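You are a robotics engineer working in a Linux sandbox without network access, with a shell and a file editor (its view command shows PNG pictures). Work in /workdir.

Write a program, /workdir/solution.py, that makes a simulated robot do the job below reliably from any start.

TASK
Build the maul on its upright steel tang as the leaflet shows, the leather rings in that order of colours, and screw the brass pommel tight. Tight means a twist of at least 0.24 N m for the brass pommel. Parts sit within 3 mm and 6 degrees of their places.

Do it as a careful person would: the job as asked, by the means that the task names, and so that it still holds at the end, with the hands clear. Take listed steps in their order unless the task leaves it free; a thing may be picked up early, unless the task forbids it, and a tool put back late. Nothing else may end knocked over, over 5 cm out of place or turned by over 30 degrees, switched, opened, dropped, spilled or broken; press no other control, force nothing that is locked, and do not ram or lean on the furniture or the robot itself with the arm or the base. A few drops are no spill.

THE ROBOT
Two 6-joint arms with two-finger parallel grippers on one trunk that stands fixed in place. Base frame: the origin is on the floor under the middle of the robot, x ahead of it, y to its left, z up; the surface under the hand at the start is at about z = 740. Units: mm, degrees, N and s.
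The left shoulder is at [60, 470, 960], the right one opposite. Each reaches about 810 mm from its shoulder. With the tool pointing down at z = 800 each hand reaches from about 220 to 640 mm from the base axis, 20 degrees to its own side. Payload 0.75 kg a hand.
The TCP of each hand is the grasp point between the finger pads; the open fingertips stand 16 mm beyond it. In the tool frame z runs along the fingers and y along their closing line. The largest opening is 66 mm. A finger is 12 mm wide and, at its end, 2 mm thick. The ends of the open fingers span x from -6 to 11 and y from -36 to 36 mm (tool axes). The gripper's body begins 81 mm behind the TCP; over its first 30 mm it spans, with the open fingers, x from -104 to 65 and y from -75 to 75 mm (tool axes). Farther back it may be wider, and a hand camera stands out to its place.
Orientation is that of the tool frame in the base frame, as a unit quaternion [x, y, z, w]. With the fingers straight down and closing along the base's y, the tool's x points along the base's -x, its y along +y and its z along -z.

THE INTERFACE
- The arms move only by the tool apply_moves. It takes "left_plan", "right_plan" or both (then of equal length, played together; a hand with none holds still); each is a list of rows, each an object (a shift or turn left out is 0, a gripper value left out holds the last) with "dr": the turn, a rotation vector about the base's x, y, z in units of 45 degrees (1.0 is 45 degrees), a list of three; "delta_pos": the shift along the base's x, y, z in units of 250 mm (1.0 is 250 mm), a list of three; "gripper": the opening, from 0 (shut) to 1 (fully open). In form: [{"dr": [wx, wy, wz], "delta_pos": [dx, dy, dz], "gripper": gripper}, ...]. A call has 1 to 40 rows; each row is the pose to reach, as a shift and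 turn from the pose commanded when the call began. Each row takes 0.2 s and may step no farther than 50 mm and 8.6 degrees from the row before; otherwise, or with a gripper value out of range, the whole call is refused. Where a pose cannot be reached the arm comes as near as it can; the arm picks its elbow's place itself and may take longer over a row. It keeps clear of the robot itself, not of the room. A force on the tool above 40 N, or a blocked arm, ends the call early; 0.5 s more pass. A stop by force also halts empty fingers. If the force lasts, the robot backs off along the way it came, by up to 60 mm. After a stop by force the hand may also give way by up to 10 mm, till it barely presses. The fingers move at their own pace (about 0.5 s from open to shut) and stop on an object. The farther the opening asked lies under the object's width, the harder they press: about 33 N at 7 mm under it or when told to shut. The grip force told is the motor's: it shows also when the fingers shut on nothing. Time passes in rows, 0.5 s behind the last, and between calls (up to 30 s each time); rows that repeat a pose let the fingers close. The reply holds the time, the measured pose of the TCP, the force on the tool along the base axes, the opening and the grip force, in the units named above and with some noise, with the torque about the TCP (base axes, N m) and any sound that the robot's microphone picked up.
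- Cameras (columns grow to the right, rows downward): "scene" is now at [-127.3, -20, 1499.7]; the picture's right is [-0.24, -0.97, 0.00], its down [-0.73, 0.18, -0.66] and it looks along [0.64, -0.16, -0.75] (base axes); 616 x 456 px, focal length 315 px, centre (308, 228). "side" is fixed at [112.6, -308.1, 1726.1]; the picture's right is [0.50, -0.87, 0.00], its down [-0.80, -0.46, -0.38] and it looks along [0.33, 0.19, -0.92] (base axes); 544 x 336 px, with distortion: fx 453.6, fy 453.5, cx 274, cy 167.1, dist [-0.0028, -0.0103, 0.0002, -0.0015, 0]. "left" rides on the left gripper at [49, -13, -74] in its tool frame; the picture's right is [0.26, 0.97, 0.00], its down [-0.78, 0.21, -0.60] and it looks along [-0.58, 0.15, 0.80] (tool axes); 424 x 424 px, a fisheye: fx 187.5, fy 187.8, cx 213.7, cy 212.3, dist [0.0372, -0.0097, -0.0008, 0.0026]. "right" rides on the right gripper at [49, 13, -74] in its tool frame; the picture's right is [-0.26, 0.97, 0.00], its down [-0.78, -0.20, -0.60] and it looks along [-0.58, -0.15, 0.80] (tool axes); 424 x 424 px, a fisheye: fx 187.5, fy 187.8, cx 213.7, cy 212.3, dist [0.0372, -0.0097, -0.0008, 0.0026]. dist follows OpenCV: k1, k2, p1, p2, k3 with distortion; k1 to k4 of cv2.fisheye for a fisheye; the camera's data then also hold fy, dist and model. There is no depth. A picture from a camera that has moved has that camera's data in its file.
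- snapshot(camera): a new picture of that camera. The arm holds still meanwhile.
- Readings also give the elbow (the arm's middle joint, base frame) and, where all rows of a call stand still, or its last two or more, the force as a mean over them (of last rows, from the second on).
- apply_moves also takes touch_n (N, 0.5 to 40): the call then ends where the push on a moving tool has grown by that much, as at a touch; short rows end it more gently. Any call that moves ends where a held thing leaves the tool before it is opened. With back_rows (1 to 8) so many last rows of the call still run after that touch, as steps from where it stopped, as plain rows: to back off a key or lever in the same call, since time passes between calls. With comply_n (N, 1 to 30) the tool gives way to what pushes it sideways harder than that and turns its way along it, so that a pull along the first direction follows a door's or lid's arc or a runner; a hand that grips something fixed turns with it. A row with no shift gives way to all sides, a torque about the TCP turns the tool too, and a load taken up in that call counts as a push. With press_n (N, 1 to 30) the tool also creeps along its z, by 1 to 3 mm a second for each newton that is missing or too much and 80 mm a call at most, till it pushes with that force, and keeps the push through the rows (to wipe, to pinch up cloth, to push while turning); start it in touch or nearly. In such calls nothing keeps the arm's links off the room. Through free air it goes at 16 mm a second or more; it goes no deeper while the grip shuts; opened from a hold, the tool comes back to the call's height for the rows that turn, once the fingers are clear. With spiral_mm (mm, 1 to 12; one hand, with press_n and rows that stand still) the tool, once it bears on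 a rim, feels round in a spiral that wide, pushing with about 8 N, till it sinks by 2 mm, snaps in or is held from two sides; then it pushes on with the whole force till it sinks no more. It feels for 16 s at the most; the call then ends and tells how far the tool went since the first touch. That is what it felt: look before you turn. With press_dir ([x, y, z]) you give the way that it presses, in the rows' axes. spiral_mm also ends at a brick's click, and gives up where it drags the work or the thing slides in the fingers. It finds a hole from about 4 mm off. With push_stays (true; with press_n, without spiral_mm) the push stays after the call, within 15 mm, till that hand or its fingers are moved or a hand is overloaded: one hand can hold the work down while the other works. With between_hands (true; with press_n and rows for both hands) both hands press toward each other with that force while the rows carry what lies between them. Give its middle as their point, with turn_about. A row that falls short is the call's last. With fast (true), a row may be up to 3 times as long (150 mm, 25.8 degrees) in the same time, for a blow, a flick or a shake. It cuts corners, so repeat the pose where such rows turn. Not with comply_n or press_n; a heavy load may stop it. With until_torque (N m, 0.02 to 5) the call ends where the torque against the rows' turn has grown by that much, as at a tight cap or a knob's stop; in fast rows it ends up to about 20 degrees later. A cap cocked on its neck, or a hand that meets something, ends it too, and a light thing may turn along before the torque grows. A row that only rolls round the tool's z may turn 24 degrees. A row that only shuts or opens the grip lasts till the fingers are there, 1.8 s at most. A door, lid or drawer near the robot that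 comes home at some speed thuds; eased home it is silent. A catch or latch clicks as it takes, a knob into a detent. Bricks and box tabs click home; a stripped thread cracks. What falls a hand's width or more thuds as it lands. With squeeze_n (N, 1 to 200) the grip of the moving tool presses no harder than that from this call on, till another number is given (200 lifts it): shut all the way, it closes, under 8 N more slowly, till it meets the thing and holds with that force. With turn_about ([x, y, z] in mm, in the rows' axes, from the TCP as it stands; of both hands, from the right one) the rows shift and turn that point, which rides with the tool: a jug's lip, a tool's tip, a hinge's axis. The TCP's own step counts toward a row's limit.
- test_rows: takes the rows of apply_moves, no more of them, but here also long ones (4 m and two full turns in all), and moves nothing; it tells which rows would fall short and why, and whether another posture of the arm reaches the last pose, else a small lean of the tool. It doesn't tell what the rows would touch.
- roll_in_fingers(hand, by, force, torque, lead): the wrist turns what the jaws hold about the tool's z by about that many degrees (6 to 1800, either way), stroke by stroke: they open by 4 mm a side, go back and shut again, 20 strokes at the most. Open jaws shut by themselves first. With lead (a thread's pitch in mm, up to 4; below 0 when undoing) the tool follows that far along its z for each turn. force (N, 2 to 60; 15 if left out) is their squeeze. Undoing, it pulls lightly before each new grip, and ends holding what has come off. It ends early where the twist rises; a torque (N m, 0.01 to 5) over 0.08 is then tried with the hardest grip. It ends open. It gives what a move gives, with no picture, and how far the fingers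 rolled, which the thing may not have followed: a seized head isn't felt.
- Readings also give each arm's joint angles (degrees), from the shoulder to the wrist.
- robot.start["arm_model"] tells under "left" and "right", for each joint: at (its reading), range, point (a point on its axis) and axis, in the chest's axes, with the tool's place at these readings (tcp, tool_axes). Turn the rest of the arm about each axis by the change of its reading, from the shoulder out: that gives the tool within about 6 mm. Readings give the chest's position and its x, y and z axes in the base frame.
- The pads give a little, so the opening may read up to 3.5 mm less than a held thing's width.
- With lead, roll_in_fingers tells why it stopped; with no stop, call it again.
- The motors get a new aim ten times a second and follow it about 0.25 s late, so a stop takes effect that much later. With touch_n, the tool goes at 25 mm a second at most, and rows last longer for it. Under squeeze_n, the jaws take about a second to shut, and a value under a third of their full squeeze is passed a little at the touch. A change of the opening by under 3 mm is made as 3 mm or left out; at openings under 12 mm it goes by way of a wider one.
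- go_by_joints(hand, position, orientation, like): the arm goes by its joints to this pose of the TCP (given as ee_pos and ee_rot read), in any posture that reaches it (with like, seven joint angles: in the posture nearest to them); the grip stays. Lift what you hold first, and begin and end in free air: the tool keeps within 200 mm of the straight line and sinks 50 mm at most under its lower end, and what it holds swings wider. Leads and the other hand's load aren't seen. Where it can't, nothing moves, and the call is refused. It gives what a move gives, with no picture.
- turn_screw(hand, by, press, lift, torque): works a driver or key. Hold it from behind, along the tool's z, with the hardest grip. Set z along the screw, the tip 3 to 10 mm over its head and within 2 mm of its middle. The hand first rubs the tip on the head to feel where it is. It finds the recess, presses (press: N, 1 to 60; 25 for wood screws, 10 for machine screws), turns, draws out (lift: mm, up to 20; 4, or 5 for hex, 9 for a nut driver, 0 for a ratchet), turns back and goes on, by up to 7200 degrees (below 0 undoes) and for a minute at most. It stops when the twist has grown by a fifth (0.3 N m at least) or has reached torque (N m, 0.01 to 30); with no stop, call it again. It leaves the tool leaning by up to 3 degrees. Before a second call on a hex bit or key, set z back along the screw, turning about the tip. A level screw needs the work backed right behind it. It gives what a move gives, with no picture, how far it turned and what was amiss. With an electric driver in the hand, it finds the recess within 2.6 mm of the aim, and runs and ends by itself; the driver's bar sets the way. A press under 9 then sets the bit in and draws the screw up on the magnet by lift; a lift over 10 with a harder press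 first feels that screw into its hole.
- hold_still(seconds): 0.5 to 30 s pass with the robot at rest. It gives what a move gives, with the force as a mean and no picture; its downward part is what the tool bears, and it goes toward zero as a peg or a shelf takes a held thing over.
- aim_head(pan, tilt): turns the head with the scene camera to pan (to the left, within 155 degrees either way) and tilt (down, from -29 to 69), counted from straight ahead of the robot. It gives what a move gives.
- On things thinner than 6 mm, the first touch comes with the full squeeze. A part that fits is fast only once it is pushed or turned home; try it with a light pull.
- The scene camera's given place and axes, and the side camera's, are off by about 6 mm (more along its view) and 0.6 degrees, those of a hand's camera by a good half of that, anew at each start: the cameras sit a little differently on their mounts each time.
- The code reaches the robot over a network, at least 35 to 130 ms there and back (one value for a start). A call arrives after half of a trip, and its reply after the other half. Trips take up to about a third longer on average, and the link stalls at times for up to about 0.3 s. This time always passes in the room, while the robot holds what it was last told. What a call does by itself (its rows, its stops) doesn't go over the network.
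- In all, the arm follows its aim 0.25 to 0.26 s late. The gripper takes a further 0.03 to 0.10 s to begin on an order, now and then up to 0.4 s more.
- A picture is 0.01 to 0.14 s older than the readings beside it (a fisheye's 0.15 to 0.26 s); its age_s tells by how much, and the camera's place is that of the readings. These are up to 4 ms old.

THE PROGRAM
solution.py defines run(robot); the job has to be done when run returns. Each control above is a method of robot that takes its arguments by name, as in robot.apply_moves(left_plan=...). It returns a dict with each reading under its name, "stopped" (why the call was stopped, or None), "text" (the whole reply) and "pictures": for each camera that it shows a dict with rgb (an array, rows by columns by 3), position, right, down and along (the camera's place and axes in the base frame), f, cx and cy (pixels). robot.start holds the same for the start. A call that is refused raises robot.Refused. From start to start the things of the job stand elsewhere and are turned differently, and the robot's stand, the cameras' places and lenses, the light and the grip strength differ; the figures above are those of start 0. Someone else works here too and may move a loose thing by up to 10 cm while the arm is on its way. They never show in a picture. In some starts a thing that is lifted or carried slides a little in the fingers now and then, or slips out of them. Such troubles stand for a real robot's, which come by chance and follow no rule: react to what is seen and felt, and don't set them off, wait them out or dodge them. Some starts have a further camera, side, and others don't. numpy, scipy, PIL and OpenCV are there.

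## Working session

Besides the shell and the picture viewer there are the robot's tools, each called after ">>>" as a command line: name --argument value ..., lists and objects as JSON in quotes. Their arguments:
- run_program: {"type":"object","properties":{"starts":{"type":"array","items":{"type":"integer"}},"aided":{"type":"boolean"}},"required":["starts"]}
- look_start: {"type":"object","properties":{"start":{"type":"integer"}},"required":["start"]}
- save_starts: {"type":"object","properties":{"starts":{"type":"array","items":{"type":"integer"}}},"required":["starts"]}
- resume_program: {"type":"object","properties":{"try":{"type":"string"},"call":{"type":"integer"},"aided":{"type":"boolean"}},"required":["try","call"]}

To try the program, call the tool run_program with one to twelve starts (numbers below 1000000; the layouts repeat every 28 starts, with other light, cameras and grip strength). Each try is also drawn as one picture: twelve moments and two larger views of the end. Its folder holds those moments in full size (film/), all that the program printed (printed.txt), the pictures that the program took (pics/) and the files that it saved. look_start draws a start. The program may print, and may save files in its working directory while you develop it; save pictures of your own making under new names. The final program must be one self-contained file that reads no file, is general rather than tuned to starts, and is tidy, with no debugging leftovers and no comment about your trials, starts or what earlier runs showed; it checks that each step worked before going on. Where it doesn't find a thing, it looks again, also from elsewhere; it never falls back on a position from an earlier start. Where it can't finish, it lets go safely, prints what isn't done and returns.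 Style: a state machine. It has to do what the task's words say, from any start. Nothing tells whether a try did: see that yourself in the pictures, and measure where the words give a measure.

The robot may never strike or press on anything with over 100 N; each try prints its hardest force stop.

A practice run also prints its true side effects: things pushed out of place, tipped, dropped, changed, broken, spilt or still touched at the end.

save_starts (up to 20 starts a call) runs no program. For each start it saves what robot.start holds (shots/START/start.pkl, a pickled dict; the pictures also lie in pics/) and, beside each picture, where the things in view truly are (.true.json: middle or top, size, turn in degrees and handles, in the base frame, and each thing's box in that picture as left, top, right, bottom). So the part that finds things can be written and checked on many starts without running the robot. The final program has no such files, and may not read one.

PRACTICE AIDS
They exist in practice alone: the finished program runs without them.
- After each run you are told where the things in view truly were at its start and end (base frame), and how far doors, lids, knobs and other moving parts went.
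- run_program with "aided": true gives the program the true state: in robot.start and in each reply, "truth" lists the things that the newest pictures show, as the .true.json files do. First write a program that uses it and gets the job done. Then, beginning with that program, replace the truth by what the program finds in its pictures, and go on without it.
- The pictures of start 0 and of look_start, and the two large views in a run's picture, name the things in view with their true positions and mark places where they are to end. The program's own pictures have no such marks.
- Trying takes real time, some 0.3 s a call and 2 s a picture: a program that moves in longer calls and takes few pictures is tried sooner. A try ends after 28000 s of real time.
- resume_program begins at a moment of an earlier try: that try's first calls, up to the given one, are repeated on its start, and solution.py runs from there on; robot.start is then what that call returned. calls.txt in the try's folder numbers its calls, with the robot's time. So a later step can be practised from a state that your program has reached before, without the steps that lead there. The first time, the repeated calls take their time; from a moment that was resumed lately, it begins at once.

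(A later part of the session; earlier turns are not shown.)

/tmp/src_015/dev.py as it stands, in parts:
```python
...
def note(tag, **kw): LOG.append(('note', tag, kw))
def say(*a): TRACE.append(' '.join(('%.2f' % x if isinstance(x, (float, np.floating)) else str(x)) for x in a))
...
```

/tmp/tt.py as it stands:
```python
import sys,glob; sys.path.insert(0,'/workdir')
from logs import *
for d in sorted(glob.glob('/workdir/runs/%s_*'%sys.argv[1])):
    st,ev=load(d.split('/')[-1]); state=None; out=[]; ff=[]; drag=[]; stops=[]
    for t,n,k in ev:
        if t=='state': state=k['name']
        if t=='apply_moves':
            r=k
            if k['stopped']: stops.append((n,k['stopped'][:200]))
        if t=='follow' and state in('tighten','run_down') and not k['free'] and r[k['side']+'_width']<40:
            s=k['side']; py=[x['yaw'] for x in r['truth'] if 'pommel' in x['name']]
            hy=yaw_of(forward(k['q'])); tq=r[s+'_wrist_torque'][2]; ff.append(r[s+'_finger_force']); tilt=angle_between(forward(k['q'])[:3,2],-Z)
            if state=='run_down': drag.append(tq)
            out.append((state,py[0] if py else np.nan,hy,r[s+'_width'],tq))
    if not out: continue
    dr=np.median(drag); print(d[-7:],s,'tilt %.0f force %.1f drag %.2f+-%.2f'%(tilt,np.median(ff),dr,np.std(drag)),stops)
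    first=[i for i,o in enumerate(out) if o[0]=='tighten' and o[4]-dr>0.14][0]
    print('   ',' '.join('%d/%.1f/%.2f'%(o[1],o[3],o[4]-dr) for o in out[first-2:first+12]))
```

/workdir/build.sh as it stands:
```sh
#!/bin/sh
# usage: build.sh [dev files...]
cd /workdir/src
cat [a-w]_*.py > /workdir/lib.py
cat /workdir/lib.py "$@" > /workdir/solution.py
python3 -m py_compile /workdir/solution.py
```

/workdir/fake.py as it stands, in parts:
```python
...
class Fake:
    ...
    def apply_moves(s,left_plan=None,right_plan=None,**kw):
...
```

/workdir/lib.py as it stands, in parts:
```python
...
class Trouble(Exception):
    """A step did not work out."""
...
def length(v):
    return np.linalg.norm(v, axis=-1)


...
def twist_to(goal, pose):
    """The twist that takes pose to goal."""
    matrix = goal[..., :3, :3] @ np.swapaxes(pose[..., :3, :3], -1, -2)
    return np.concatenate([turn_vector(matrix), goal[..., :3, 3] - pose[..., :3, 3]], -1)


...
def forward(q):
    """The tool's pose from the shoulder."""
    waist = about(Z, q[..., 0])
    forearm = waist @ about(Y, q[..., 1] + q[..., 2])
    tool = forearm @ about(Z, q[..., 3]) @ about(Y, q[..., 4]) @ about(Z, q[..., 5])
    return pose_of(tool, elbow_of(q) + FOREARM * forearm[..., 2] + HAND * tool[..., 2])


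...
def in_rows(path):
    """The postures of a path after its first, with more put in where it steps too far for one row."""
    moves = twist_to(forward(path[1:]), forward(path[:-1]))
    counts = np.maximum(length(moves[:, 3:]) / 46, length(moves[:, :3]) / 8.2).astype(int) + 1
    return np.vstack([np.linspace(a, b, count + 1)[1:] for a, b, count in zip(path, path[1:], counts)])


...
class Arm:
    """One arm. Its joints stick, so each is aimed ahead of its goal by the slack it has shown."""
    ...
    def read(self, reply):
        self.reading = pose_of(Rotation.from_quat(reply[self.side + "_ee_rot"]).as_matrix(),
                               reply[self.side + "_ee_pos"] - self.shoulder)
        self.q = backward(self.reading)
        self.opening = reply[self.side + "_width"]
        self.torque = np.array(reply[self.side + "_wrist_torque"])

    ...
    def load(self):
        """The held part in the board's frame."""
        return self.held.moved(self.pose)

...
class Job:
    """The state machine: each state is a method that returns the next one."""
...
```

>>> run_program --starts '[50,29,30,32,38,39,45,47,51]' --aided true

```text
start 50: the program ran to its end; ended at 955 s after 484 calls; force stops 0; side effects: none; picture: runs/018_start50/film.png
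truly, at the start (base frame, mm): maul head middle [567.0, -3.0, 787.0], turned -71.0 degrees; brass collar middle [597.0, -475.0, 757.0], turned -98.0 degrees; leather grip ring middle [491.0, 142.0, 758.0], turned -90.0 degrees; leather grip ring middle [310.0, -274.0, 755.0], turned 93.0 degrees; leather grip ring middle [490.0, 218.0, 758.0], turned -176.0 degrees; leather grip ring middle [438.0, -207.0, 758.0], turned 43.0 degrees; leather grip ring middle [446.0, 56.0, 758.0], turned -145.0 degrees; leather grip ring middle [320.0, -28.0, 754.0], turned 150.0 degrees; leather grip ring middle [377.0, -144.0, 758.0], turned -134.0 degrees; leather grip ring middle [536.0, -385.0, 758.0], turned -21.0 degrees; brass pommel middle [599.0, -261.0, 763.0], turned -161.0 degrees; maul tang middle [516.0, -128.0, 853.0], turned -90.0 degrees; spare grip ring middle [491.0, -258.0, 758.0], turned -90.0 degrees; maul board middle [481.0, -128.0, 750.0], turned -90.0 degrees; spare grip ring middle [491.0, 2.0, 758.0], turned -90.0 degrees; maul leaflet middle [759.0, -114.0, 873.0], turned -88.0 degrees
truly, at the end (base frame, mm): maul head middle [516.0, -127.0, 799.0], turned -78.0 degrees; brass collar middle [517.0, -128.0, 839.0], turned -109.0 degrees; leather grip ring middle [516.0, -128.0, 934.0], turned 146.0 degrees; leather grip ring middle [516.0, -128.0, 922.0], turned 162.0 degrees; leather grip ring middle [517.0, -127.0, 874.0], turned -125.0 degrees; leather grip ring middle [517.0, -128.0, 886.0], turned -70.0 degrees; leather grip ring middle [516.0, -128.0, 898.0], turned -170.0 degrees; leather grip ring middle [516.0, -128.0, 910.0], turned 32.0 degrees; leather grip ring middle [517.0, -128.0, 862.0], turned 120.0 degrees; leather grip ring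 middle [517.0, -128.0, 850.0], turned -71.0 degrees; brass pommel middle [516.0, -128.0, 951.0], turned 150.0 degrees
The leaflet's rings: black, brown, brown, white, red, white, brown, black
pick: the black ring is not where it was
Done: the maul is built and its pommel is tight.
calls 484 time 955 cpu 35

start 29: the program ran to its end; ended at 847 s after 447 calls; force stops 0; side effects: none; picture: runs/018_start29/film.png
truly, at the start (base frame, mm): maul head middle [612.0, -78.0, 787.0], turned -153.0 degrees; brass collar middle [556.0, -417.0, 757.0], turned 149.0 degrees; leather grip ring middle [491.0, 42.0, 758.0], turned -90.0 degrees; leather grip ring middle [432.0, -544.0, 758.0], turned 32.0 degrees; leather grip ring middle [372.0, -134.0, 758.0], turned 157.0 degrees; leather grip ring middle [343.0, -475.0, 758.0], turned 102.0 degrees; leather grip ring middle [344.0, -245.0, 758.0], turned -73.0 degrees; leather grip ring middle [367.0, -30.0, 758.0], turned 165.0 degrees; leather grip ring middle [400.0, -195.0, 758.0], turned 158.0 degrees; leather grip ring middle [357.0, -300.0, 758.0], turned -51.0 degrees; brass pommel middle [603.0, -302.0, 763.0], turned 174.0 degrees; spare grip ring middle [491.0, -98.0, 758.0], turned -90.0 degrees; maul tang middle [516.0, -228.0, 853.0], turned -90.0 degrees; spare grip ring middle [491.0, -358.0, 758.0], turned -90.0 degrees; maul board middle [481.0, -228.0, 750.0], turned -90.0 degrees
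truly, at the end (base frame, mm): maul head middle [517.0, -228.0, 799.0], turned -115.0 degrees; brass collar middle [516.0, -227.0, 839.0], turned 49.0 degrees; leather grip ring middle [516.0, -228.0, 934.0], turned -119.0 degrees; leather grip ring middle [516.0, -228.0, 922.0], turned -176.0 degrees; leather grip ring middle [516.0, -227.0, 862.0], turned -99.0 degrees; leather grip ring middle [516.0, -228.0, 910.0], turned 36.0 degrees; leather grip ring middle [516.0, -228.0, 898.0], turned 169.0 degrees; leather grip ring middle [516.0, -228.0, 886.0], turned 114.0 degrees; leather grip ring middle [516.0, -228.0, 874.0], turned -136.0 degrees; leather grip ring middle [517.0, -228.0, 850.0], turned 82.0 degrees; brass pommel middle [516.0, -228.0, 951.0], turned 115.0 degrees; spare grip ring middle [491.0, -358.0, 758.0], turned -90.0 degrees
The leaflet's rings: black, brown, brown, white, red, white, brown, black
Done: the maul is built and its pommel is tight.
calls 447 time 846 cpu 28

start 30: the program ran to its end; ended at 949 s after 482 calls; force stops 0; side effects: none; picture: runs/018_start30/film.png
truly, at the start (base frame, mm): maul head middle [678.0, 181.0, 787.0], turned -68.0 degrees; brass collar middle [663.0, -135.0, 757.0], turned 95.0 degrees; leather grip ring middle [541.0, 192.0, 758.0], turned -90.0 degrees; leather grip ring middle [413.0, -363.0, 758.0], turned 157.0 degrees; leather grip ring middle [450.0, 208.0, 758.0], turned -34.0 degrees; leather grip ring middle [526.0, -302.0, 758.0], turned 75.0 degrees; leather grip ring middle [414.0, -42.0, 758.0], turned -25.0 degrees; leather grip ring middle [395.0, 83.0, 758.0], turned 72.0 degrees; leather grip ring middle [384.0, -255.0, 758.0], turned 61.0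 degrees; leather grip ring middle [539.0, -156.0, 758.0], turned 107.0 degrees; brass pommel middle [665.0, -245.0, 763.0], turned -1.0 degrees; spare grip ring middle [541.0, 52.0, 758.0], turned -90.0 degrees; maul tang middle [566.0, -78.0, 853.0], turned -90.0 degrees; spare grip ring middle [541.0, -208.0, 758.0], turned -90.0 degrees; maul board middle [531.0, -78.0, 750.0], turned -90.0 degrees
truly, at the end (base frame, mm): maul head middle [566.0, -78.0, 799.0], turned -78.0 degrees; brass collar middle [567.0, -77.0, 839.0], turned 59.0 degrees; leather grip ring middle [566.0, -78.0, 934.0], turned -106.0 degrees; leather grip ring middle [566.0, -78.0, 862.0], turned -61.0 degrees; leather grip ring middle [566.0, -78.0, 922.0], turned -115.0 degrees; leather grip ring middle [566.0, -78.0, 910.0], turned 173.0 degrees; leather grip ring middle [566.0, -78.0, 898.0], turned -11.0 degrees; leather grip ring middle [566.0, -78.0, 886.0], turned 39.0 degrees; leather grip ring middle [566.0, -78.0, 874.0], turned -169.0 degrees; leather grip ring middle [567.0, -78.0, 850.0], turned 82.0 degrees; brass pommel middle [566.0, -78.0, 951.0], turned -21.0 degrees
The leaflet's rings: black, brown, brown, white, red, white, brown, black
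Done: the maul is built and its pommel is tight.
calls 482 time 949 cpu 31

start 32: the program ran to its end; ended at 842 s after 452 calls; force stops 0; side effects: none; picture: runs/018_start32/film.png
truly, at the start (base frame, mm): maul head middle [557.0, -127.0, 787.0], turned 79.0 degrees; brass collar middle [603.0, -557.0, 757.0], turned -145.0 degrees; leather grip ring middle [491.0, 42.0, 758.0], turned -90.0 degrees; leather grip ring middle [327.0, -460.0, 758.0], turned -152.0 degrees; leather grip ring middle [434.0, -127.0, 758.0], turned -70.0 degrees; leather grip ring middle [374.0, -371.0, 758.0], turned 61.0 degrees; leather grip ring middle [329.0, 14.0, 758.0], turned -1.0 degrees; leather grip ring middle [424.0, 104.0, 758.0], turned -65.0 degrees; leather grip ring middle [330.0, -204.0, 758.0], turned -112.0 degrees; leather grip ring middle [340.0, -282.0, 758.0], turned 48.0 degrees; brass pommel middle [550.0, -324.0, 763.0], turned -26.0 degrees; spare grip ring middle [491.0, -98.0, 758.0], turned -90.0 degrees; maul tang middle [516.0, -228.0, 853.0], turned -90.0 degrees; maul board middle [481.0, -228.0, 750.0], turned -90.0 degrees; spare grip ring middle [491.0, -358.0, 758.0], turned -90.0 degrees
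truly, at the end (base frame, mm): maul head middle [516.0, -228.0, 799.0], turned 85.0 degrees; brass collar middle [516.0, -228.0, 839.0], turned -77.0 degrees; leather grip ring middle [517.0, -228.0, 934.0], turned -122.0 degrees; leather grip ring middle [516.0, -228.0, 922.0], turned -47.0 degrees; leather grip ring middle [516.0, -228.0, 862.0], turned -33.0 degrees; leather grip ring middle [516.0, -227.0, 886.0], turned 166.0 degrees; leather grip ring middle [516.0, -228.0, 898.0], turned -25.0 degrees; leather grip ring middle [516.0, -228.0, 910.0], turned -127.0 degrees; leather grip ring middle [516.0, -227.0, 874.0], turned 79.0 degrees; leather grip ring middle [516.0, -228.0, 850.0], turned 132.0 degrees; brass pommel middle [516.0, -228.0, 951.0], turned -128.0 degrees; spare grip ring middle [491.0, -358.0, 758.0], turned -90.0 degrees
The leaflet's rings: black, brown, brown, white, red, white, brown, black
Done: the maul is built and its pommel is tight.
calls 452 time 842 cpu 29

start 38: the program ran to its end; ended at 997 s after 549 calls; force stops 0; side effects: none; picture: runs/018_start38/film.png
truly, at the start (base frame, mm): maul head middle [612.0, 184.0, 787.0], turned -5.0 degrees; brass collar middle [657.0, -129.0, 757.0], turned -54.0 degrees; leather grip ring middle [541.0, 242.0, 758.0], turned -90.0 degrees; leather grip ring middle [588.0, -337.0, 758.0], turned 3.0 degrees; leather grip ring middle [412.0, 43.0, 758.0], turned -10.0 degrees; leather grip ring middle [591.0, -231.0, 758.0], turned 82.0 degrees; leather grip ring middle [447.0, -33.0, 758.0], turned 122.0 degrees; leather grip ring middle [466.0, 223.0, 758.0], turned 135.0 degrees; leather grip ring middle [410.0, 166.0, 758.0], turned 119.0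 degrees; leather grip ring middle [420.0, -314.0, 758.0], turned 179.0 degrees; brass pommel middle [676.0, -351.0, 763.0], turned -117.0 degrees; maul tang middle [566.0, -28.0, 853.0], turned -90.0 degrees; spare grip ring middle [541.0, -158.0, 758.0], turned -90.0 degrees; maul board middle [531.0, -28.0, 750.0], turned -90.0 degrees; spare grip ring middle [541.0, 102.0, 758.0], turned -90.0 degrees
truly, at the end (base frame, mm): maul head middle [567.0, -28.0, 799.0], turned -2.0 degrees; brass collar middle [566.0, -27.0, 839.0], turned -45.0 degrees; leather grip ring middle [566.0, -28.0, 934.0], turned -46.0 degrees; leather grip ring middle [566.0, -28.0, 874.0], turned -4.0 degrees; leather grip ring middle [566.0, -28.0, 862.0], turned -49.0 degrees; leather grip ring middle [566.0, -28.0, 886.0], turned 67.0 degrees; leather grip ring middle [566.0, -28.0, 898.0], turned 82.0 degrees; leather grip ring middle [566.0, -28.0, 910.0], turned -149.0 degrees; leather grip ring middle [566.0, -28.0, 922.0], turned 21.0 degrees; leather grip ring middle [566.0, -28.0, 850.0], turned 74.0 degrees; brass pommel middle [566.0, -28.0, 951.0], turned -98.0 degrees
The leaflet's rings: black, brown, brown, white, red, white, brown, black
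Done: the maul is built and its pommel is tight.
calls 549 time 997 cpu 27

start 39: the program ran to its end; ended at 872 s after 450 calls; force stops 0; side effects: none; picture: runs/018_start39/film.png
truly, at the start (base frame, mm): maul head middle [609.0, -172.0, 787.0], turned 73.0 degrees; brass collar middle [577.0, -551.0, 757.0], turned -166.0 degrees; leather grip ring middle [491.0, 42.0, 758.0], turned -90.0 degrees; leather grip ring middle [363.0, -452.0, 758.0], turned -1.0 degrees; leather grip ring middle [436.0, 110.0, 758.0], turned -140.0 degrees; leather grip ring middle [470.0, -591.0, 758.0], turned -86.0 degrees; leather grip ring middle [379.0, -153.0, 758.0], turned -79.0 degrees; leather grip ring middle [363.0, 16.0, 758.0], turned -107.0 degrees; leather grip ring middle [442.0, -20.0, 758.0], turned 20.0 degrees; leather grip ring middle [543.0, -345.0, 758.0], turned -60.0 degrees; brass pommel middle [626.0, -303.0, 763.0], turned 23.0 degrees; spare grip ring middle [491.0, -98.0, 758.0], turned -90.0 degrees; maul tang middle [516.0, -228.0, 853.0], turned -90.0 degrees; maul board middle [481.0, -228.0, 750.0], turned -90.0 degrees; spare grip ring middle [491.0, -358.0, 758.0], turned -90.0 degrees
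truly, at the end (base frame, mm): maul head middle [517.0, -228.0, 799.0], turned 38.0 degrees; brass collar middle [517.0, -228.0, 839.0], turned 121.0 degrees; leather grip ring middle [516.0, -228.0, 934.0], turned -140.0 degrees; leather grip ring middle [516.0, -228.0, 874.0], turned -107.0 degrees; leather grip ring middle [516.0, -228.0, 922.0], turned 167.0 degrees; leather grip ring middle [516.0, -228.0, 910.0], turned -156.0 degrees; leather grip ring middle [515.0, -228.0, 898.0], turned 169.0 degrees; leather grip ring middle [516.0, -228.0, 886.0], turned 173.0 degrees; leather grip ring middle [516.0, -228.0, 862.0], turned -5.0 degrees; leather grip ring middle [516.0, -228.0, 850.0], turned -155.0 degrees; brass pommel middle [516.0, -228.0, 951.0], turned -27.0 degrees; spare grip ring middle [491.0, -358.0, 758.0], turned -90.0 degrees
The leaflet's rings: black, brown, brown, white, red, white, brown, black
pick: the right arm was stopped: stopped in row 6 (right hand): the held thing left the tool; the commanded pose is now the measured one
Done: the maul is built and its pommel is tight.
calls 450 time 872 cpu 34

start 45: the program ran to its end; ended at 974 s after 521 calls; force stops 0; side effects: none; picture: runs/018_start45/film.png
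truly, at the start (base frame, mm): maul head middle [677.0, 187.0, 787.0], turned 10.0 degrees; brass collar middle [637.0, -388.0, 757.0], turned -150.0 degrees; leather grip ring middle [541.0, 192.0, 758.0], turned -90.0 degrees; leather grip ring middle [592.0, 35.0, 758.0], turned -62.0 degrees; leather grip ring middle [410.0, 162.0, 758.0], turned 115.0 degrees; leather grip ring middle [568.0, -384.0, 758.0], turned 148.0 degrees; leather grip ring middle [427.0, -3.0, 758.0], turned 63.0 degrees; leather grip ring middle [377.0, 107.0, 758.0], turned 112.0 degrees; leather grip ring middle [397.0, -178.0, 758.0], turned 79.0 degrees; leather grip ring middle [482.0, -426.0, 758.0], turned -106.0 degrees; brass pommel middle [659.0, -117.0, 763.0], turned -116.0 degrees; spare grip ring middle [541.0, 52.0, 758.0], turned -90.0 degrees; maul tang middle [566.0, -78.0, 853.0], turned -90.0 degrees; spare grip ring middle [541.0, -208.0, 758.0], turned -90.0 degrees; maul board middle [531.0, -78.0, 750.0], turned -90.0 degrees
truly, at the end (base frame, mm): maul head middle [566.0, -78.0, 799.0], turned -20.0 degrees; brass collar middle [566.0, -78.0, 839.0], turned 156.0 degrees; leather grip ring middle [566.0, -78.0, 934.0], turned -127.0 degrees; leather grip ring middle [566.0, -78.0, 922.0], turned -149.0 degrees; leather grip ring middle [566.0, -78.0, 874.0], turned 66.0 degrees; leather grip ring middle [566.0, -78.0, 910.0], turned 100.0 degrees; leather grip ring middle [566.0, -78.0, 898.0], turned 10.0 degrees; leather grip ring middle [566.0, -78.0, 886.0], turned 74.0 degrees; leather grip ring middle [566.0, -78.0, 862.0], turned -30.0 degrees; leather grip ring middle [566.0, -78.0, 850.0], turned 176.0 degrees; brass pommel middle [566.0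, -78.0, 951.0], turned 163.0 degrees
The leaflet's rings: black, brown, brown, white, red, white, brown, black
Done: the maul is built and its pommel is tight.
calls 521 time 974 cpu 34

start 47: the program ran to its end; ended at 828 s after 442 calls; force stops 0; side effects: none; picture: runs/018_start47/film.png
truly, at the start (base frame, mm): maul head middle [572.0, -138.0, 787.0], turned -85.0 degrees; brass collar middle [543.0, -528.0, 757.0], turned -156.0 degrees; leather grip ring middle [441.0, 92.0, 758.0], turned -90.0 degrees; leather grip ring middle [382.0, -448.0, 758.0], turned -110.0 degrees; leather grip ring middle [289.0, -51.0, 758.0], turned -163.0 degrees; leather grip ring middle [463.0, -544.0, 758.0], turned -18.0 degrees; leather grip ring middle [440.0, 152.0, 758.0], turned -96.0 degrees; leather grip ring middle [334.0, -195.0, 758.0], turned -141.0 degrees; leather grip ring middle [319.0, -323.0, 758.0], turned -40.0 degrees; leather grip ring middle [393.0, -365.0, 758.0], turned -156.0 degrees; brass pommel middle [566.0, -414.0, 763.0], turned 92.0 degrees; spare grip ring middle [441.0, -48.0, 758.0], turned -90.0 degrees; maul tang middle [466.0, -178.0, 853.0], turned -90.0 degrees; maul board middle [431.0, -178.0, 750.0], turned -90.0 degrees; spare grip ring middle [441.0, -308.0, 758.0], turned -90.0 degrees
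truly, at the end (base frame, mm): maul head middle [466.0, -178.0, 799.0], turned -112.0 degrees; brass collar middle [466.0, -178.0, 839.0], turned 115.0 degrees; leather grip ring middle [466.0, -178.0, 934.0], turned -118.0 degrees; leather grip ring middle [466.0, -178.0, 874.0], turned 132.0 degrees; leather grip ring middle [467.0, -178.0, 862.0], turned 99.0 degrees; leather grip ring middle [466.0, -178.0, 886.0], turned -111.0 degrees; leather grip ring middle [466.0, -178.0, 898.0], turned -157.0 degrees; leather grip ring middle [466.0, -178.0, 910.0], turned -60.0 degrees; leather grip ring middle [466.0, -178.0, 922.0], turned -169.0 degrees; leather grip ring middle [466.0, -178.0, 850.0], turned 65.0 degrees; brass pommel middle [466.0, -178.0, 951.0], turned 12.0 degrees; spare grip ring middle [441.0, -308.0, 758.0], turned -90.0 degrees
The leaflet's rings: black, brown, brown, white, red, white, brown, black
Done: the maul is built and its pommel is tight.
calls 442 time 828 cpu 28

start 51: the program ran to its end; ended at 811 s after 429 calls; force stops 0; side effects: none; picture: runs/018_start51/film.png
truly, at the start (base frame, mm): maul head middle [563.0, -84.0, 787.0], turned 86.0 degrees; brass collar middle [570.0, -330.0, 757.0], turned -3.0 degrees; leather grip ring middle [491.0, 42.0, 758.0], turned -90.0 degrees; leather grip ring middle [516.0, -557.0, 758.0], turned 151.0 degrees; leather grip ring middle [407.0, 100.0, 758.0], turned -3.0 degrees; leather grip ring middle [387.0, -468.0, 758.0], turned 85.0 degrees; leather grip ring middle [327.0, 10.0, 758.0], turned 167.0 degrees; leather grip ring middle [328.0, -344.0, 758.0], turned -43.0 degrees; leather grip ring middle [386.0, -180.0, 758.0], turned -13.0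 degrees; leather grip ring middle [425.0, -347.0, 758.0], turned -159.0 degrees; brass pommel middle [631.0, -342.0, 763.0], turned 8.0 degrees; maul tang middle [516.0, -228.0, 853.0], turned -90.0 degrees; spare grip ring middle [491.0, -358.0, 758.0], turned -90.0 degrees; maul board middle [481.0, -228.0, 750.0], turned -90.0 degrees; spare grip ring middle [491.0, -98.0, 758.0], turned -90.0 degrees
truly, at the end (base frame, mm): maul head middle [517.0, -228.0, 799.0], turned 87.0 degrees; brass collar middle [516.0, -228.0, 839.0], turned -82.0 degrees; leather grip ring middle [516.0, -228.0, 934.0], turned -118.0 degrees; leather grip ring middle [516.0, -228.0, 862.0], turned 65.0 degrees; leather grip ring middle [516.0, -228.0, 922.0], turned -51.0 degrees; leather grip ring middle [516.0, -228.0, 886.0], turned -159.0 degrees; leather grip ring middle [516.0, -228.0, 898.0], turned 74.0 degrees; leather grip ring middle [516.0, -228.0, 910.0], turned 53.0 degrees; leather grip ring middle [516.0, -228.0, 874.0], turned 52.0 degrees; leather grip ring middle [516.0, -228.0, 850.0], turned -75.0 degrees; brass pommel middle [516.0, -228.0, 951.0], turned -56.0 degrees; spare grip ring middle [491.0, -358.0, 758.0], turned -90.0 degrees
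The leaflet's rings: black, brown, brown, white, red, white, brown, black
Done: the maul is built and its pommel is tight.
calls 429 time 811 cpu 28
```

```bash
cd /workdir; export OMP_NUM_THREADS=1 OPENBLAS_NUM_THREADS=1
python3 /tmp/tt.py 018; cat logs.py; grep -h -B3 -A6 "left the tool" runs/018_start39/trace.txt | cut -c1-200; grep -h -B8 -A12 "not where it was" runs/018_start50/trace.txt | cut -c1-200
```

```text
start29 right tilt 1 force 33.0 drag 0.11+-0.01 []
    164/33.9/0.04 152/33.9/0.11 141/34.2/0.18 130/34.2/0.27 123/33.6/0.33 123/33.3/0.26 115/33.3/0.44
start30 right tilt 56 force 32.9 drag 0.11+-0.04 []
    13/34.3/0.09 1/34.3/0.05 -10/34.3/0.33 -20/33.7/0.42 -21/33.3/0.30
start32 right tilt 1 force 21.9 drag 0.09+-0.01 []
    -83/33.6/0.00 -90/33.6/0.07 -101/33.6/0.18 -113/33.6/0.24 -118/33.6/0.28 -118/33.6/0.25 -128/33.6/0.40 -128/34.6/0.06 -128/33.6/0.33
start38 right tilt 55 force 32.9 drag 0.11+-0.03 []
    -48/33.5/-0.02 -59/33.7/0.14 -69/33.5/0.19 -80/33.5/0.24 -87/33.5/0.43 -87/33.5/0.23 -97/33.5/0.48 -97/34.3/0.19 -98/33.5/0.41
start39 right tilt 2 force 23.6 drag 0.11+-0.02 [(47, 'stopped in row 6 (right hand): the held thing left the tool; the commanded pose is now the measured one')]
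    8/33.5/0.09 1/33.5/0.11 -10/33.5/0.21 -20/33.5/0.30 -27/33.5/0.36 -27/33.5/0.34
start45 right tilt 50 force 33.0 drag 0.14+-0.03 []
    -145/34.1/0.04 -157/34.1/0.11 -168/33.8/0.24 -180/33.8/0.26 169/33.8/0.51 166/34.1/0.45 163/33.8/0.54
start47 right tilt 1 force 32.9 drag 0.10+-0.02 []
    52/33.8/0.01 45/33.4/0.10 39/33.4/0.15 28/33.4/0.31 18/34.0/0.42 12/33.4/0.47
start50 right tilt 44 force 32.6 drag 0.14+-0.02 []
    -175/33.6/0.10 180/33.6/0.10 168/33.6/0.18 157/33.6/0.23 150/33.6/0.33 150/33.6/0.30 150/33.6/0.30
start51 right tilt 5 force 31.0 drag 0.10+-0.02 []
    5/33.8/-0.01 -7/33.8/0.02 -18/33.8/0.18 -29/33.5/0.21 -39/33.5/0.28 -49/34.2/0.36 -56/33.5/0.49
import pickle,cv2,numpy as np
from lib import *
from PIL import Image
np.set_printoptions(precision=1,suppress=True,linewidth=220)
def load(run):
    """start, events; each look note gets .view and .call"""
    st,L=pickle.load(open(f'/workdir/runs/{run}/log.pkl','rb')); n=0; ev=[]; last=None; truth=st.get('truth')
    for a,t,k in L:
        if a!='note':
            n+=1
            if k['pictures']: last=k
            ev.append((a,n,dict(args=t,**k)))
        else:
            k=dict(k)
            if t in('look','scene'): k['pic']=list(last['pictures'].values())[0]; k['truth']=last.get('truth')
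            ev.append((t,n,k))
    return st,ev
def view(k):
    p=dict(k['pic']); p['rgb']=cv2.imdecode(p['rgb'],1); v=View(p)
    if 'mount' in k:
        v.pose=k['mount']
        for hull in finger_points(FINGER_HULL,k['opening']): v.hide(hull,3)
    v.pose=k['pose']; return v
def upright(v,target,half=50,px=200,img=None):
    """perspective crop around a point, z up"""
    d=unit(target-v.eye); r=unit(np.cross(d,Z)); u=np.cross(r,d); a,b=np.meshgrid(np.linspace(-half,half,px),np.linspace(half,-half,px))
    return v.sample(v.project((target+a[...,None]*r+b[...,None]*u).reshape(-1,3)).reshape(px,px,2),img).astype(np.uint8).copy()
def sheet(ims,cols,out='/workdir/v/a.png'):
    h=max(i.shape[0] for i in ims); w=max(i.shape[1] for i in ims); W=np.zeros((-(-len(ims)//cols)*h,cols*w,3),np.uint8)
    for i,im in enumerate(ims): W[i//cols*h:i//cols*h+im.shape[0],i%cols*w:i%cols*w+im.shape[1]]=im
    Image.fromarray(W).save(out)
KINDS={k.name:k for k in [HEAD,COLLAR,POMMEL,*RINGS.values()]}
def tang_of(st): return np.array([t['centre'] for t in st['truth'] if t['name']=='maul tang'][0])*[1,1,0]
def true_of(k,tang,part):
    L=[t for t in k['truth'] if part.kind.name.split()[-1] in t['name']]
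    t=min(L,key=lambda t:length(np.array(t['centre'])-tang-part.centre)); return np.array(t['centre'])-tang,t['tilt']
def helds(run,tag='held'):
    st,ev=load(run); tang=tang_of(st); out=[]
    for t,n,k in ev:
        if t=='look': look=k
        if t=='state': state=k['name']
        if t==tag:
            p=Part(KINDS[k['part'][0]],*k['part'][1:]); out.append(dict(run=run,n=n,look=look,part=p,closing=k.get('closing'),true=true_of(look,tang,p),state=state,tang=tang))
    return out
def crop(v,c,half=60,zoom=4,marks=()):
    c=v.project(c[None])[0]; M=np.array([[zoom,0,(half-c[0])*zoom],[0,zoom,(half-c[1])*zoom]])
    im=cv2.warpAffine(np.clip(v.rgb,0,255).astype(np.uint8),M,(2*half*zoom,)*2,flags=cv2.INTER_CUBIC); im=(255*(im/255.)**.7).astype(np.uint8)
    for pts,col in marks:
        for p in v.project(pts): cv2.circle(im,tuple((M@np.r_[p,1]).round().astype(int).tolist()),1,col,-1)
    return im
choose [call 35, 60 s]
approach [call 35, 60 s] right head [ 93.   56.3 787. ] 0 s0.81 err [0.  0.3 0. ] tilt 0 direct merit 47.20 yaw -29 tilt 60
pick [call 38, 73 s] right head [ 93.4  55.9 786.9] 0 s0.88 err [ 0.4 -0.1 -0.1] tilt 0 direct merit 46.20 yaw -29 tilt 60
   >> call 47 apply_moves stopped in row 6 (right hand): the held thing left the tool; the commanded pose is now the measured one ['stopped in row 6 (right hand): the held thing left the tool; the com
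   !! Trouble('the right arm was stopped: stopped in row 6 (right hand): the held thing left the tool; the commanded pose is now the measured one')
recover [call 47, 85 s]
search [call 49, 88 s]
   + head [114.5  59.5 775. ] 0 s0.61 err [ 14.5   6.5 -12. ] tilt 0
choose [call 56, 104 s]
approach [call 56, 104 s] right head [114.5  59.5 775. ] 0 s0.61 err [ 14.5   6.5 -12. ] tilt 0 direct merit 50.07 yaw 54 tilt 59
   + head [100.4  53.9 786.8] 0 s0.97 err [ 0.4  0.9 -0.2] tilt 0
     c [ -0.4   0.8 929.1] off [-0.4  0.7  1.1] [0.4 1.1 2.5]
     c [ -0.2   0.5 916.1] off [-0.1  0.5  1.1] [1.3 0.7 2.5]
inspect [call 252, 431 s]
   stacked brown ring [  0.1  -0.3 921.7] 0 s0.90 err [ 0.1 -0.3 -0.3] tilt 180
choose [call 253, 431 s]
approach [call 253, 431 s] left black ring [-24.8 270.  758. ] 0 s1.00 err [ 0.2  0.  -0. ] tilt 0 relay merit 25.16 yaw -72 tilt 34
   + head [-214.1  127.5  767. ] 90 s0.45 err [-214.1  126.5  -32. ] tilt 0
pick [call 257, 444 s] left black ring [-21.7 266.9 758. ] 0 s0.98 err [-21.7  21.9  -1. ] tilt 2 relay merit 24.82 yaw -71 tilt 34
   !! Trouble('the black ring is not where it was')
recover [call 259, 446 s]
   + black ring [ 32.4 210.7 758. ] 0 s1.00 err [-0.6 -0.3 -0. ] tilt 0
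   - head [-214.1  127.5  767. ] 90 s0.45 err [-214.1  126.5  -32. ] tilt 0
choose [call 262, 450 s]
approach [call 262, 450 s] left black ring [ 32.4 210.7 758. ] 0 s1.00 err [-0.6 -0.3 -0. ] tilt 0 relay merit 26.18 yaw -47 tilt 29
pick [call 265, 454 s] left black ring [ 32.8 210.7 758. ] 0 s0.99 err [-0.2 -0.3 -0. ] tilt 0 relay merit 25.88 yaw -47 tilt 29
   width 30.70 held [ 5.8  0.  15. ]
lay_down [call 274, 465 s]
   held black ring [ 34.7 211.4 800.3] 1 s0.97 err [ 0.7 -0.6 -0.7] tilt 1 change [ 0.9 -0.2  1.4]
   held black ring [-142.6   39.3  803. ] 0 s1.00 err [0.4 0.3 0. ] tilt 0 change [ 0.9 -0.3  1.4]
     c [-136.8   39.8  754.7] off [ 3.1 -0.1  3.5] [-1.3  2.6  2. ]
choose [call 282, 477 s]
```

```bash
cd /workdir; export OMP_NUM_THREADS=1 OPENBLAS_NUM_THREADS=1
cat > /tmp/slips.py <<'E'
import pickle,glob,numpy as np
np.set_printoptions(precision=0,suppress=True,linewidth=200)
for f in sorted(glob.glob('/workdir/runs/0*/log.pkl')):
    try: st,L=pickle.load(open(f,'rb'))
    except Exception: continue
    if not st.get('truth'): continue
    tang=np.array([t['centre'] for t in st['truth'] if t['name']=='maul tang'][0])*[1,1,0]
    state=''
    for name,a,r in L:
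        if name=='note':
            if a=='state': state=r['name']
            continue
        if r.get('stopped') and 'left the tool' in r['stopped']:
            s='left' if 'left hand' in r['stopped'] else 'right'
            print(f.split('/')[-2],state,r['time'],r['stopped'][:18],np.array(r[s+'_ee_pos'])-tang)
E
python3 /tmp/slips.py
```

```text
013_start1 thread 131.0 stopped in row 18  [  15. -185.  872.]
013_start13 screw 404.9 stopped in row 19  [-12.  -8. 959.]
013_start2 screw 458.9 stopped in row 34  [ -1.   0. 964.]
014_start44 pick 83.7 stopped in row 6 ( [ 94. 138. 847.]
014_start49 pick 122.3 stopped in row 6 ( [-119.  -50.  851.]
015_start49 thread 545.8 stopped in row 6 ( [ 68. -95. 916.]
015_start52 pick 122.5 stopped in row 6 ( [ 54. -95. 853.]
015_start52 thread 151.1 stopped in row 10  [ 37. -90. 893.]
015_start52 pick 225.4 stopped in row 6 ( [  35. -190.  814.]
018_start39 pick 84.7 stopped in row 6 ( [ 96.  47. 856.]
```

```bash
cd /workdir; export OMP_NUM_THREADS=1 OPENBLAS_NUM_THREADS=1
cat > src/x6.py <<'E'


# ============ practice only: let parts fall at random moments of their way, to try the recovery
MOST_MISHAPS = 40; CAP[0] = 2200
_send = Arm.send; _JOB = []; _DROPPED = {}
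_init = Job.__init__
def _i(s, robot):
    _init(s, robot); _JOB[:] = [s]; _DROPPED.clear(); s.rng = np.random.default_rng(int(abs(robot.start['left_ee_pos'][0]) * 10 + abs(robot.start['right_ee_pos'][1]) * 1000))
Job.__init__ = _i
def send(s, aims, opening=None, **options):
    job = _JOB[0]; k = len(job.bench.stack)
    if s.held and opening is None and len(aims) > 7 and k not in _DROPPED and length(s.load.centre[:2]) > 20:
        n = int(job.rng.integers(2, len(aims) - 2)); _DROPPED[k] = 1
        full = in_rows(np.vstack([s.aim, aims[:n + 2]]))[:36]
        rows = [{"dr": (t[:3] / 45).tolist(), "delta_pos": (t[3:] / 250).tolist()} for t in twist_to(forward(full), forward(s.aim))]
        rows[-2]['gripper'] = min(1, (s.opening + 8) / 66)
        rows += [dict(rows[-1]), dict(rows[-1], gripper=0), dict(rows[-1]), dict(rows[-1])]
        r = s.robot.apply_moves(**{s.side + '_plan': rows}); s.read(r); s.aim = full[-1].copy()
        before = P.truth
        say('   DROP', s.held.kind.name, 'from', s.load.centre)
        note('drop', kind=s.held.kind.name, at=s.load.centre)
        raise Trouble('drop')
    return _send(s, aims, opening, **options)
Arm.send = send
def _end(s):
    s.tight = True; return s.finish
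_end.__name__ = 'reach_pommel'; Job.reach_pommel = _end
_print = print
def print(*a):
    if not str(a[0]).endswith(': drop') and 'leaflet' not in str(a[0]): _print(*a)
E
sh build.sh dev.py x6.py; cat replay.py
```

```text
"""Replays the looks of logged runs through the current registration; prints errors of held parts against the truth."""
import sys,lib,glob,os
from logs import *
class Dummy:
    def __init__(s,st): s.start=st
    def snapshot(s,camera): return dict(pictures={camera:s.pic})
def decode(k): p=dict(k['pic']); p['rgb']=cv2.imdecode(p['rgb'],1); return p
def replay(run,hook=None):
    st,ev=load(run); tang=tang_of(st); R=Dummy(st); b=lib.Bench(R); arms={a.side:a for a in b.arms}; views={s:[] for s in arms}; out=[]; state=None
    for t,n,k in ev:
        if t=='state': state=k['name']; count=0
        if t=='scene':
            board=View(decode(k)); v=View(decode(k)); B=find_board(v); b.card=k['card']
            for a in b.arms: a.model.shoulder=inverse(B)@a.model.shoulder
        if t=='look':
            a=arms[k['side']]; a.q=k['q']; a.opening=k['opening']; a.held=k['held']; R.pic=decode(k); v=b.look(a); look=k; v.note=k; v.n=n; v.state=state
            if state=='calibrate':
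                views[a.side].append(v)
                if len(views[a.side])>=3 and not a.mount_known: a.place_camera(views[a.side])
            if hook: hook(b,a,v,tang)
        if t=='held' and state=='thread':
            p=Part(KINDS[k['part'][0]],*k['part'][1:]); M=v.pose@inverse(look['pose']); tr,tilt=true_of(look,tang,p)
            f=lib.fit_held(v,p.moved(M),M[:3,:3]@k['closing']) or p.moved(M); d=unit((f.centre-v.eye)*[1,1,0]); e=f.centre-tr
            out.append((run,n,p.kind.name,e@d,e@np.cross(Z,d),e[2],angle_between(f.centre-v.eye,-Z),f.support,count,(p.moved(M).centre-tr)@d,(p.moved(M).centre-tr)[2],tilt,angle_between(f.axis,Z))); count+=1
    return out
def one(a): 
    for k,v in a[1].items(): exec('lib.%s=%r'%(k,v))
    return replay(a[0])
def table(runs,**kw):
    from multiprocessing import Pool
    with Pool(2) as P: return sum(P.map(one,[(r,kw) for r in runs]),[])
def show(T,detail=False):
    for name in ('ring','head','collar','pommel'):
        E=np.array([t[3:6] for t in T if name in t[2] and t[8]==0 and length(np.array(t[3:6]))<15])
        if len(E): print('  %-6s n%3d mean'%(name,len(E)),E.mean(0).round(2).tolist(),'sd',E.std(0).round(2).tolist(),'max',abs(E).max(0))
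    if detail:
        for r in sorted({t[0] for t in T}):
            E=np.array([t[3:6] for t in T if t[0]==r and 'ring' in t[2]])
            if len(E): print('   ',r,E.mean(0),E.std(0))
RUNS=lambda p:[os.path.basename(d) for d in sorted(glob.glob('/workdir/runs/'+p))]
if __name__=='__main__':
    runs=RUNS(sys.argv[1])
    for a in sys.argv[2:] or ['']:
        print(a); show(table(runs,**eval('dict(%s)'%a)),True)
```

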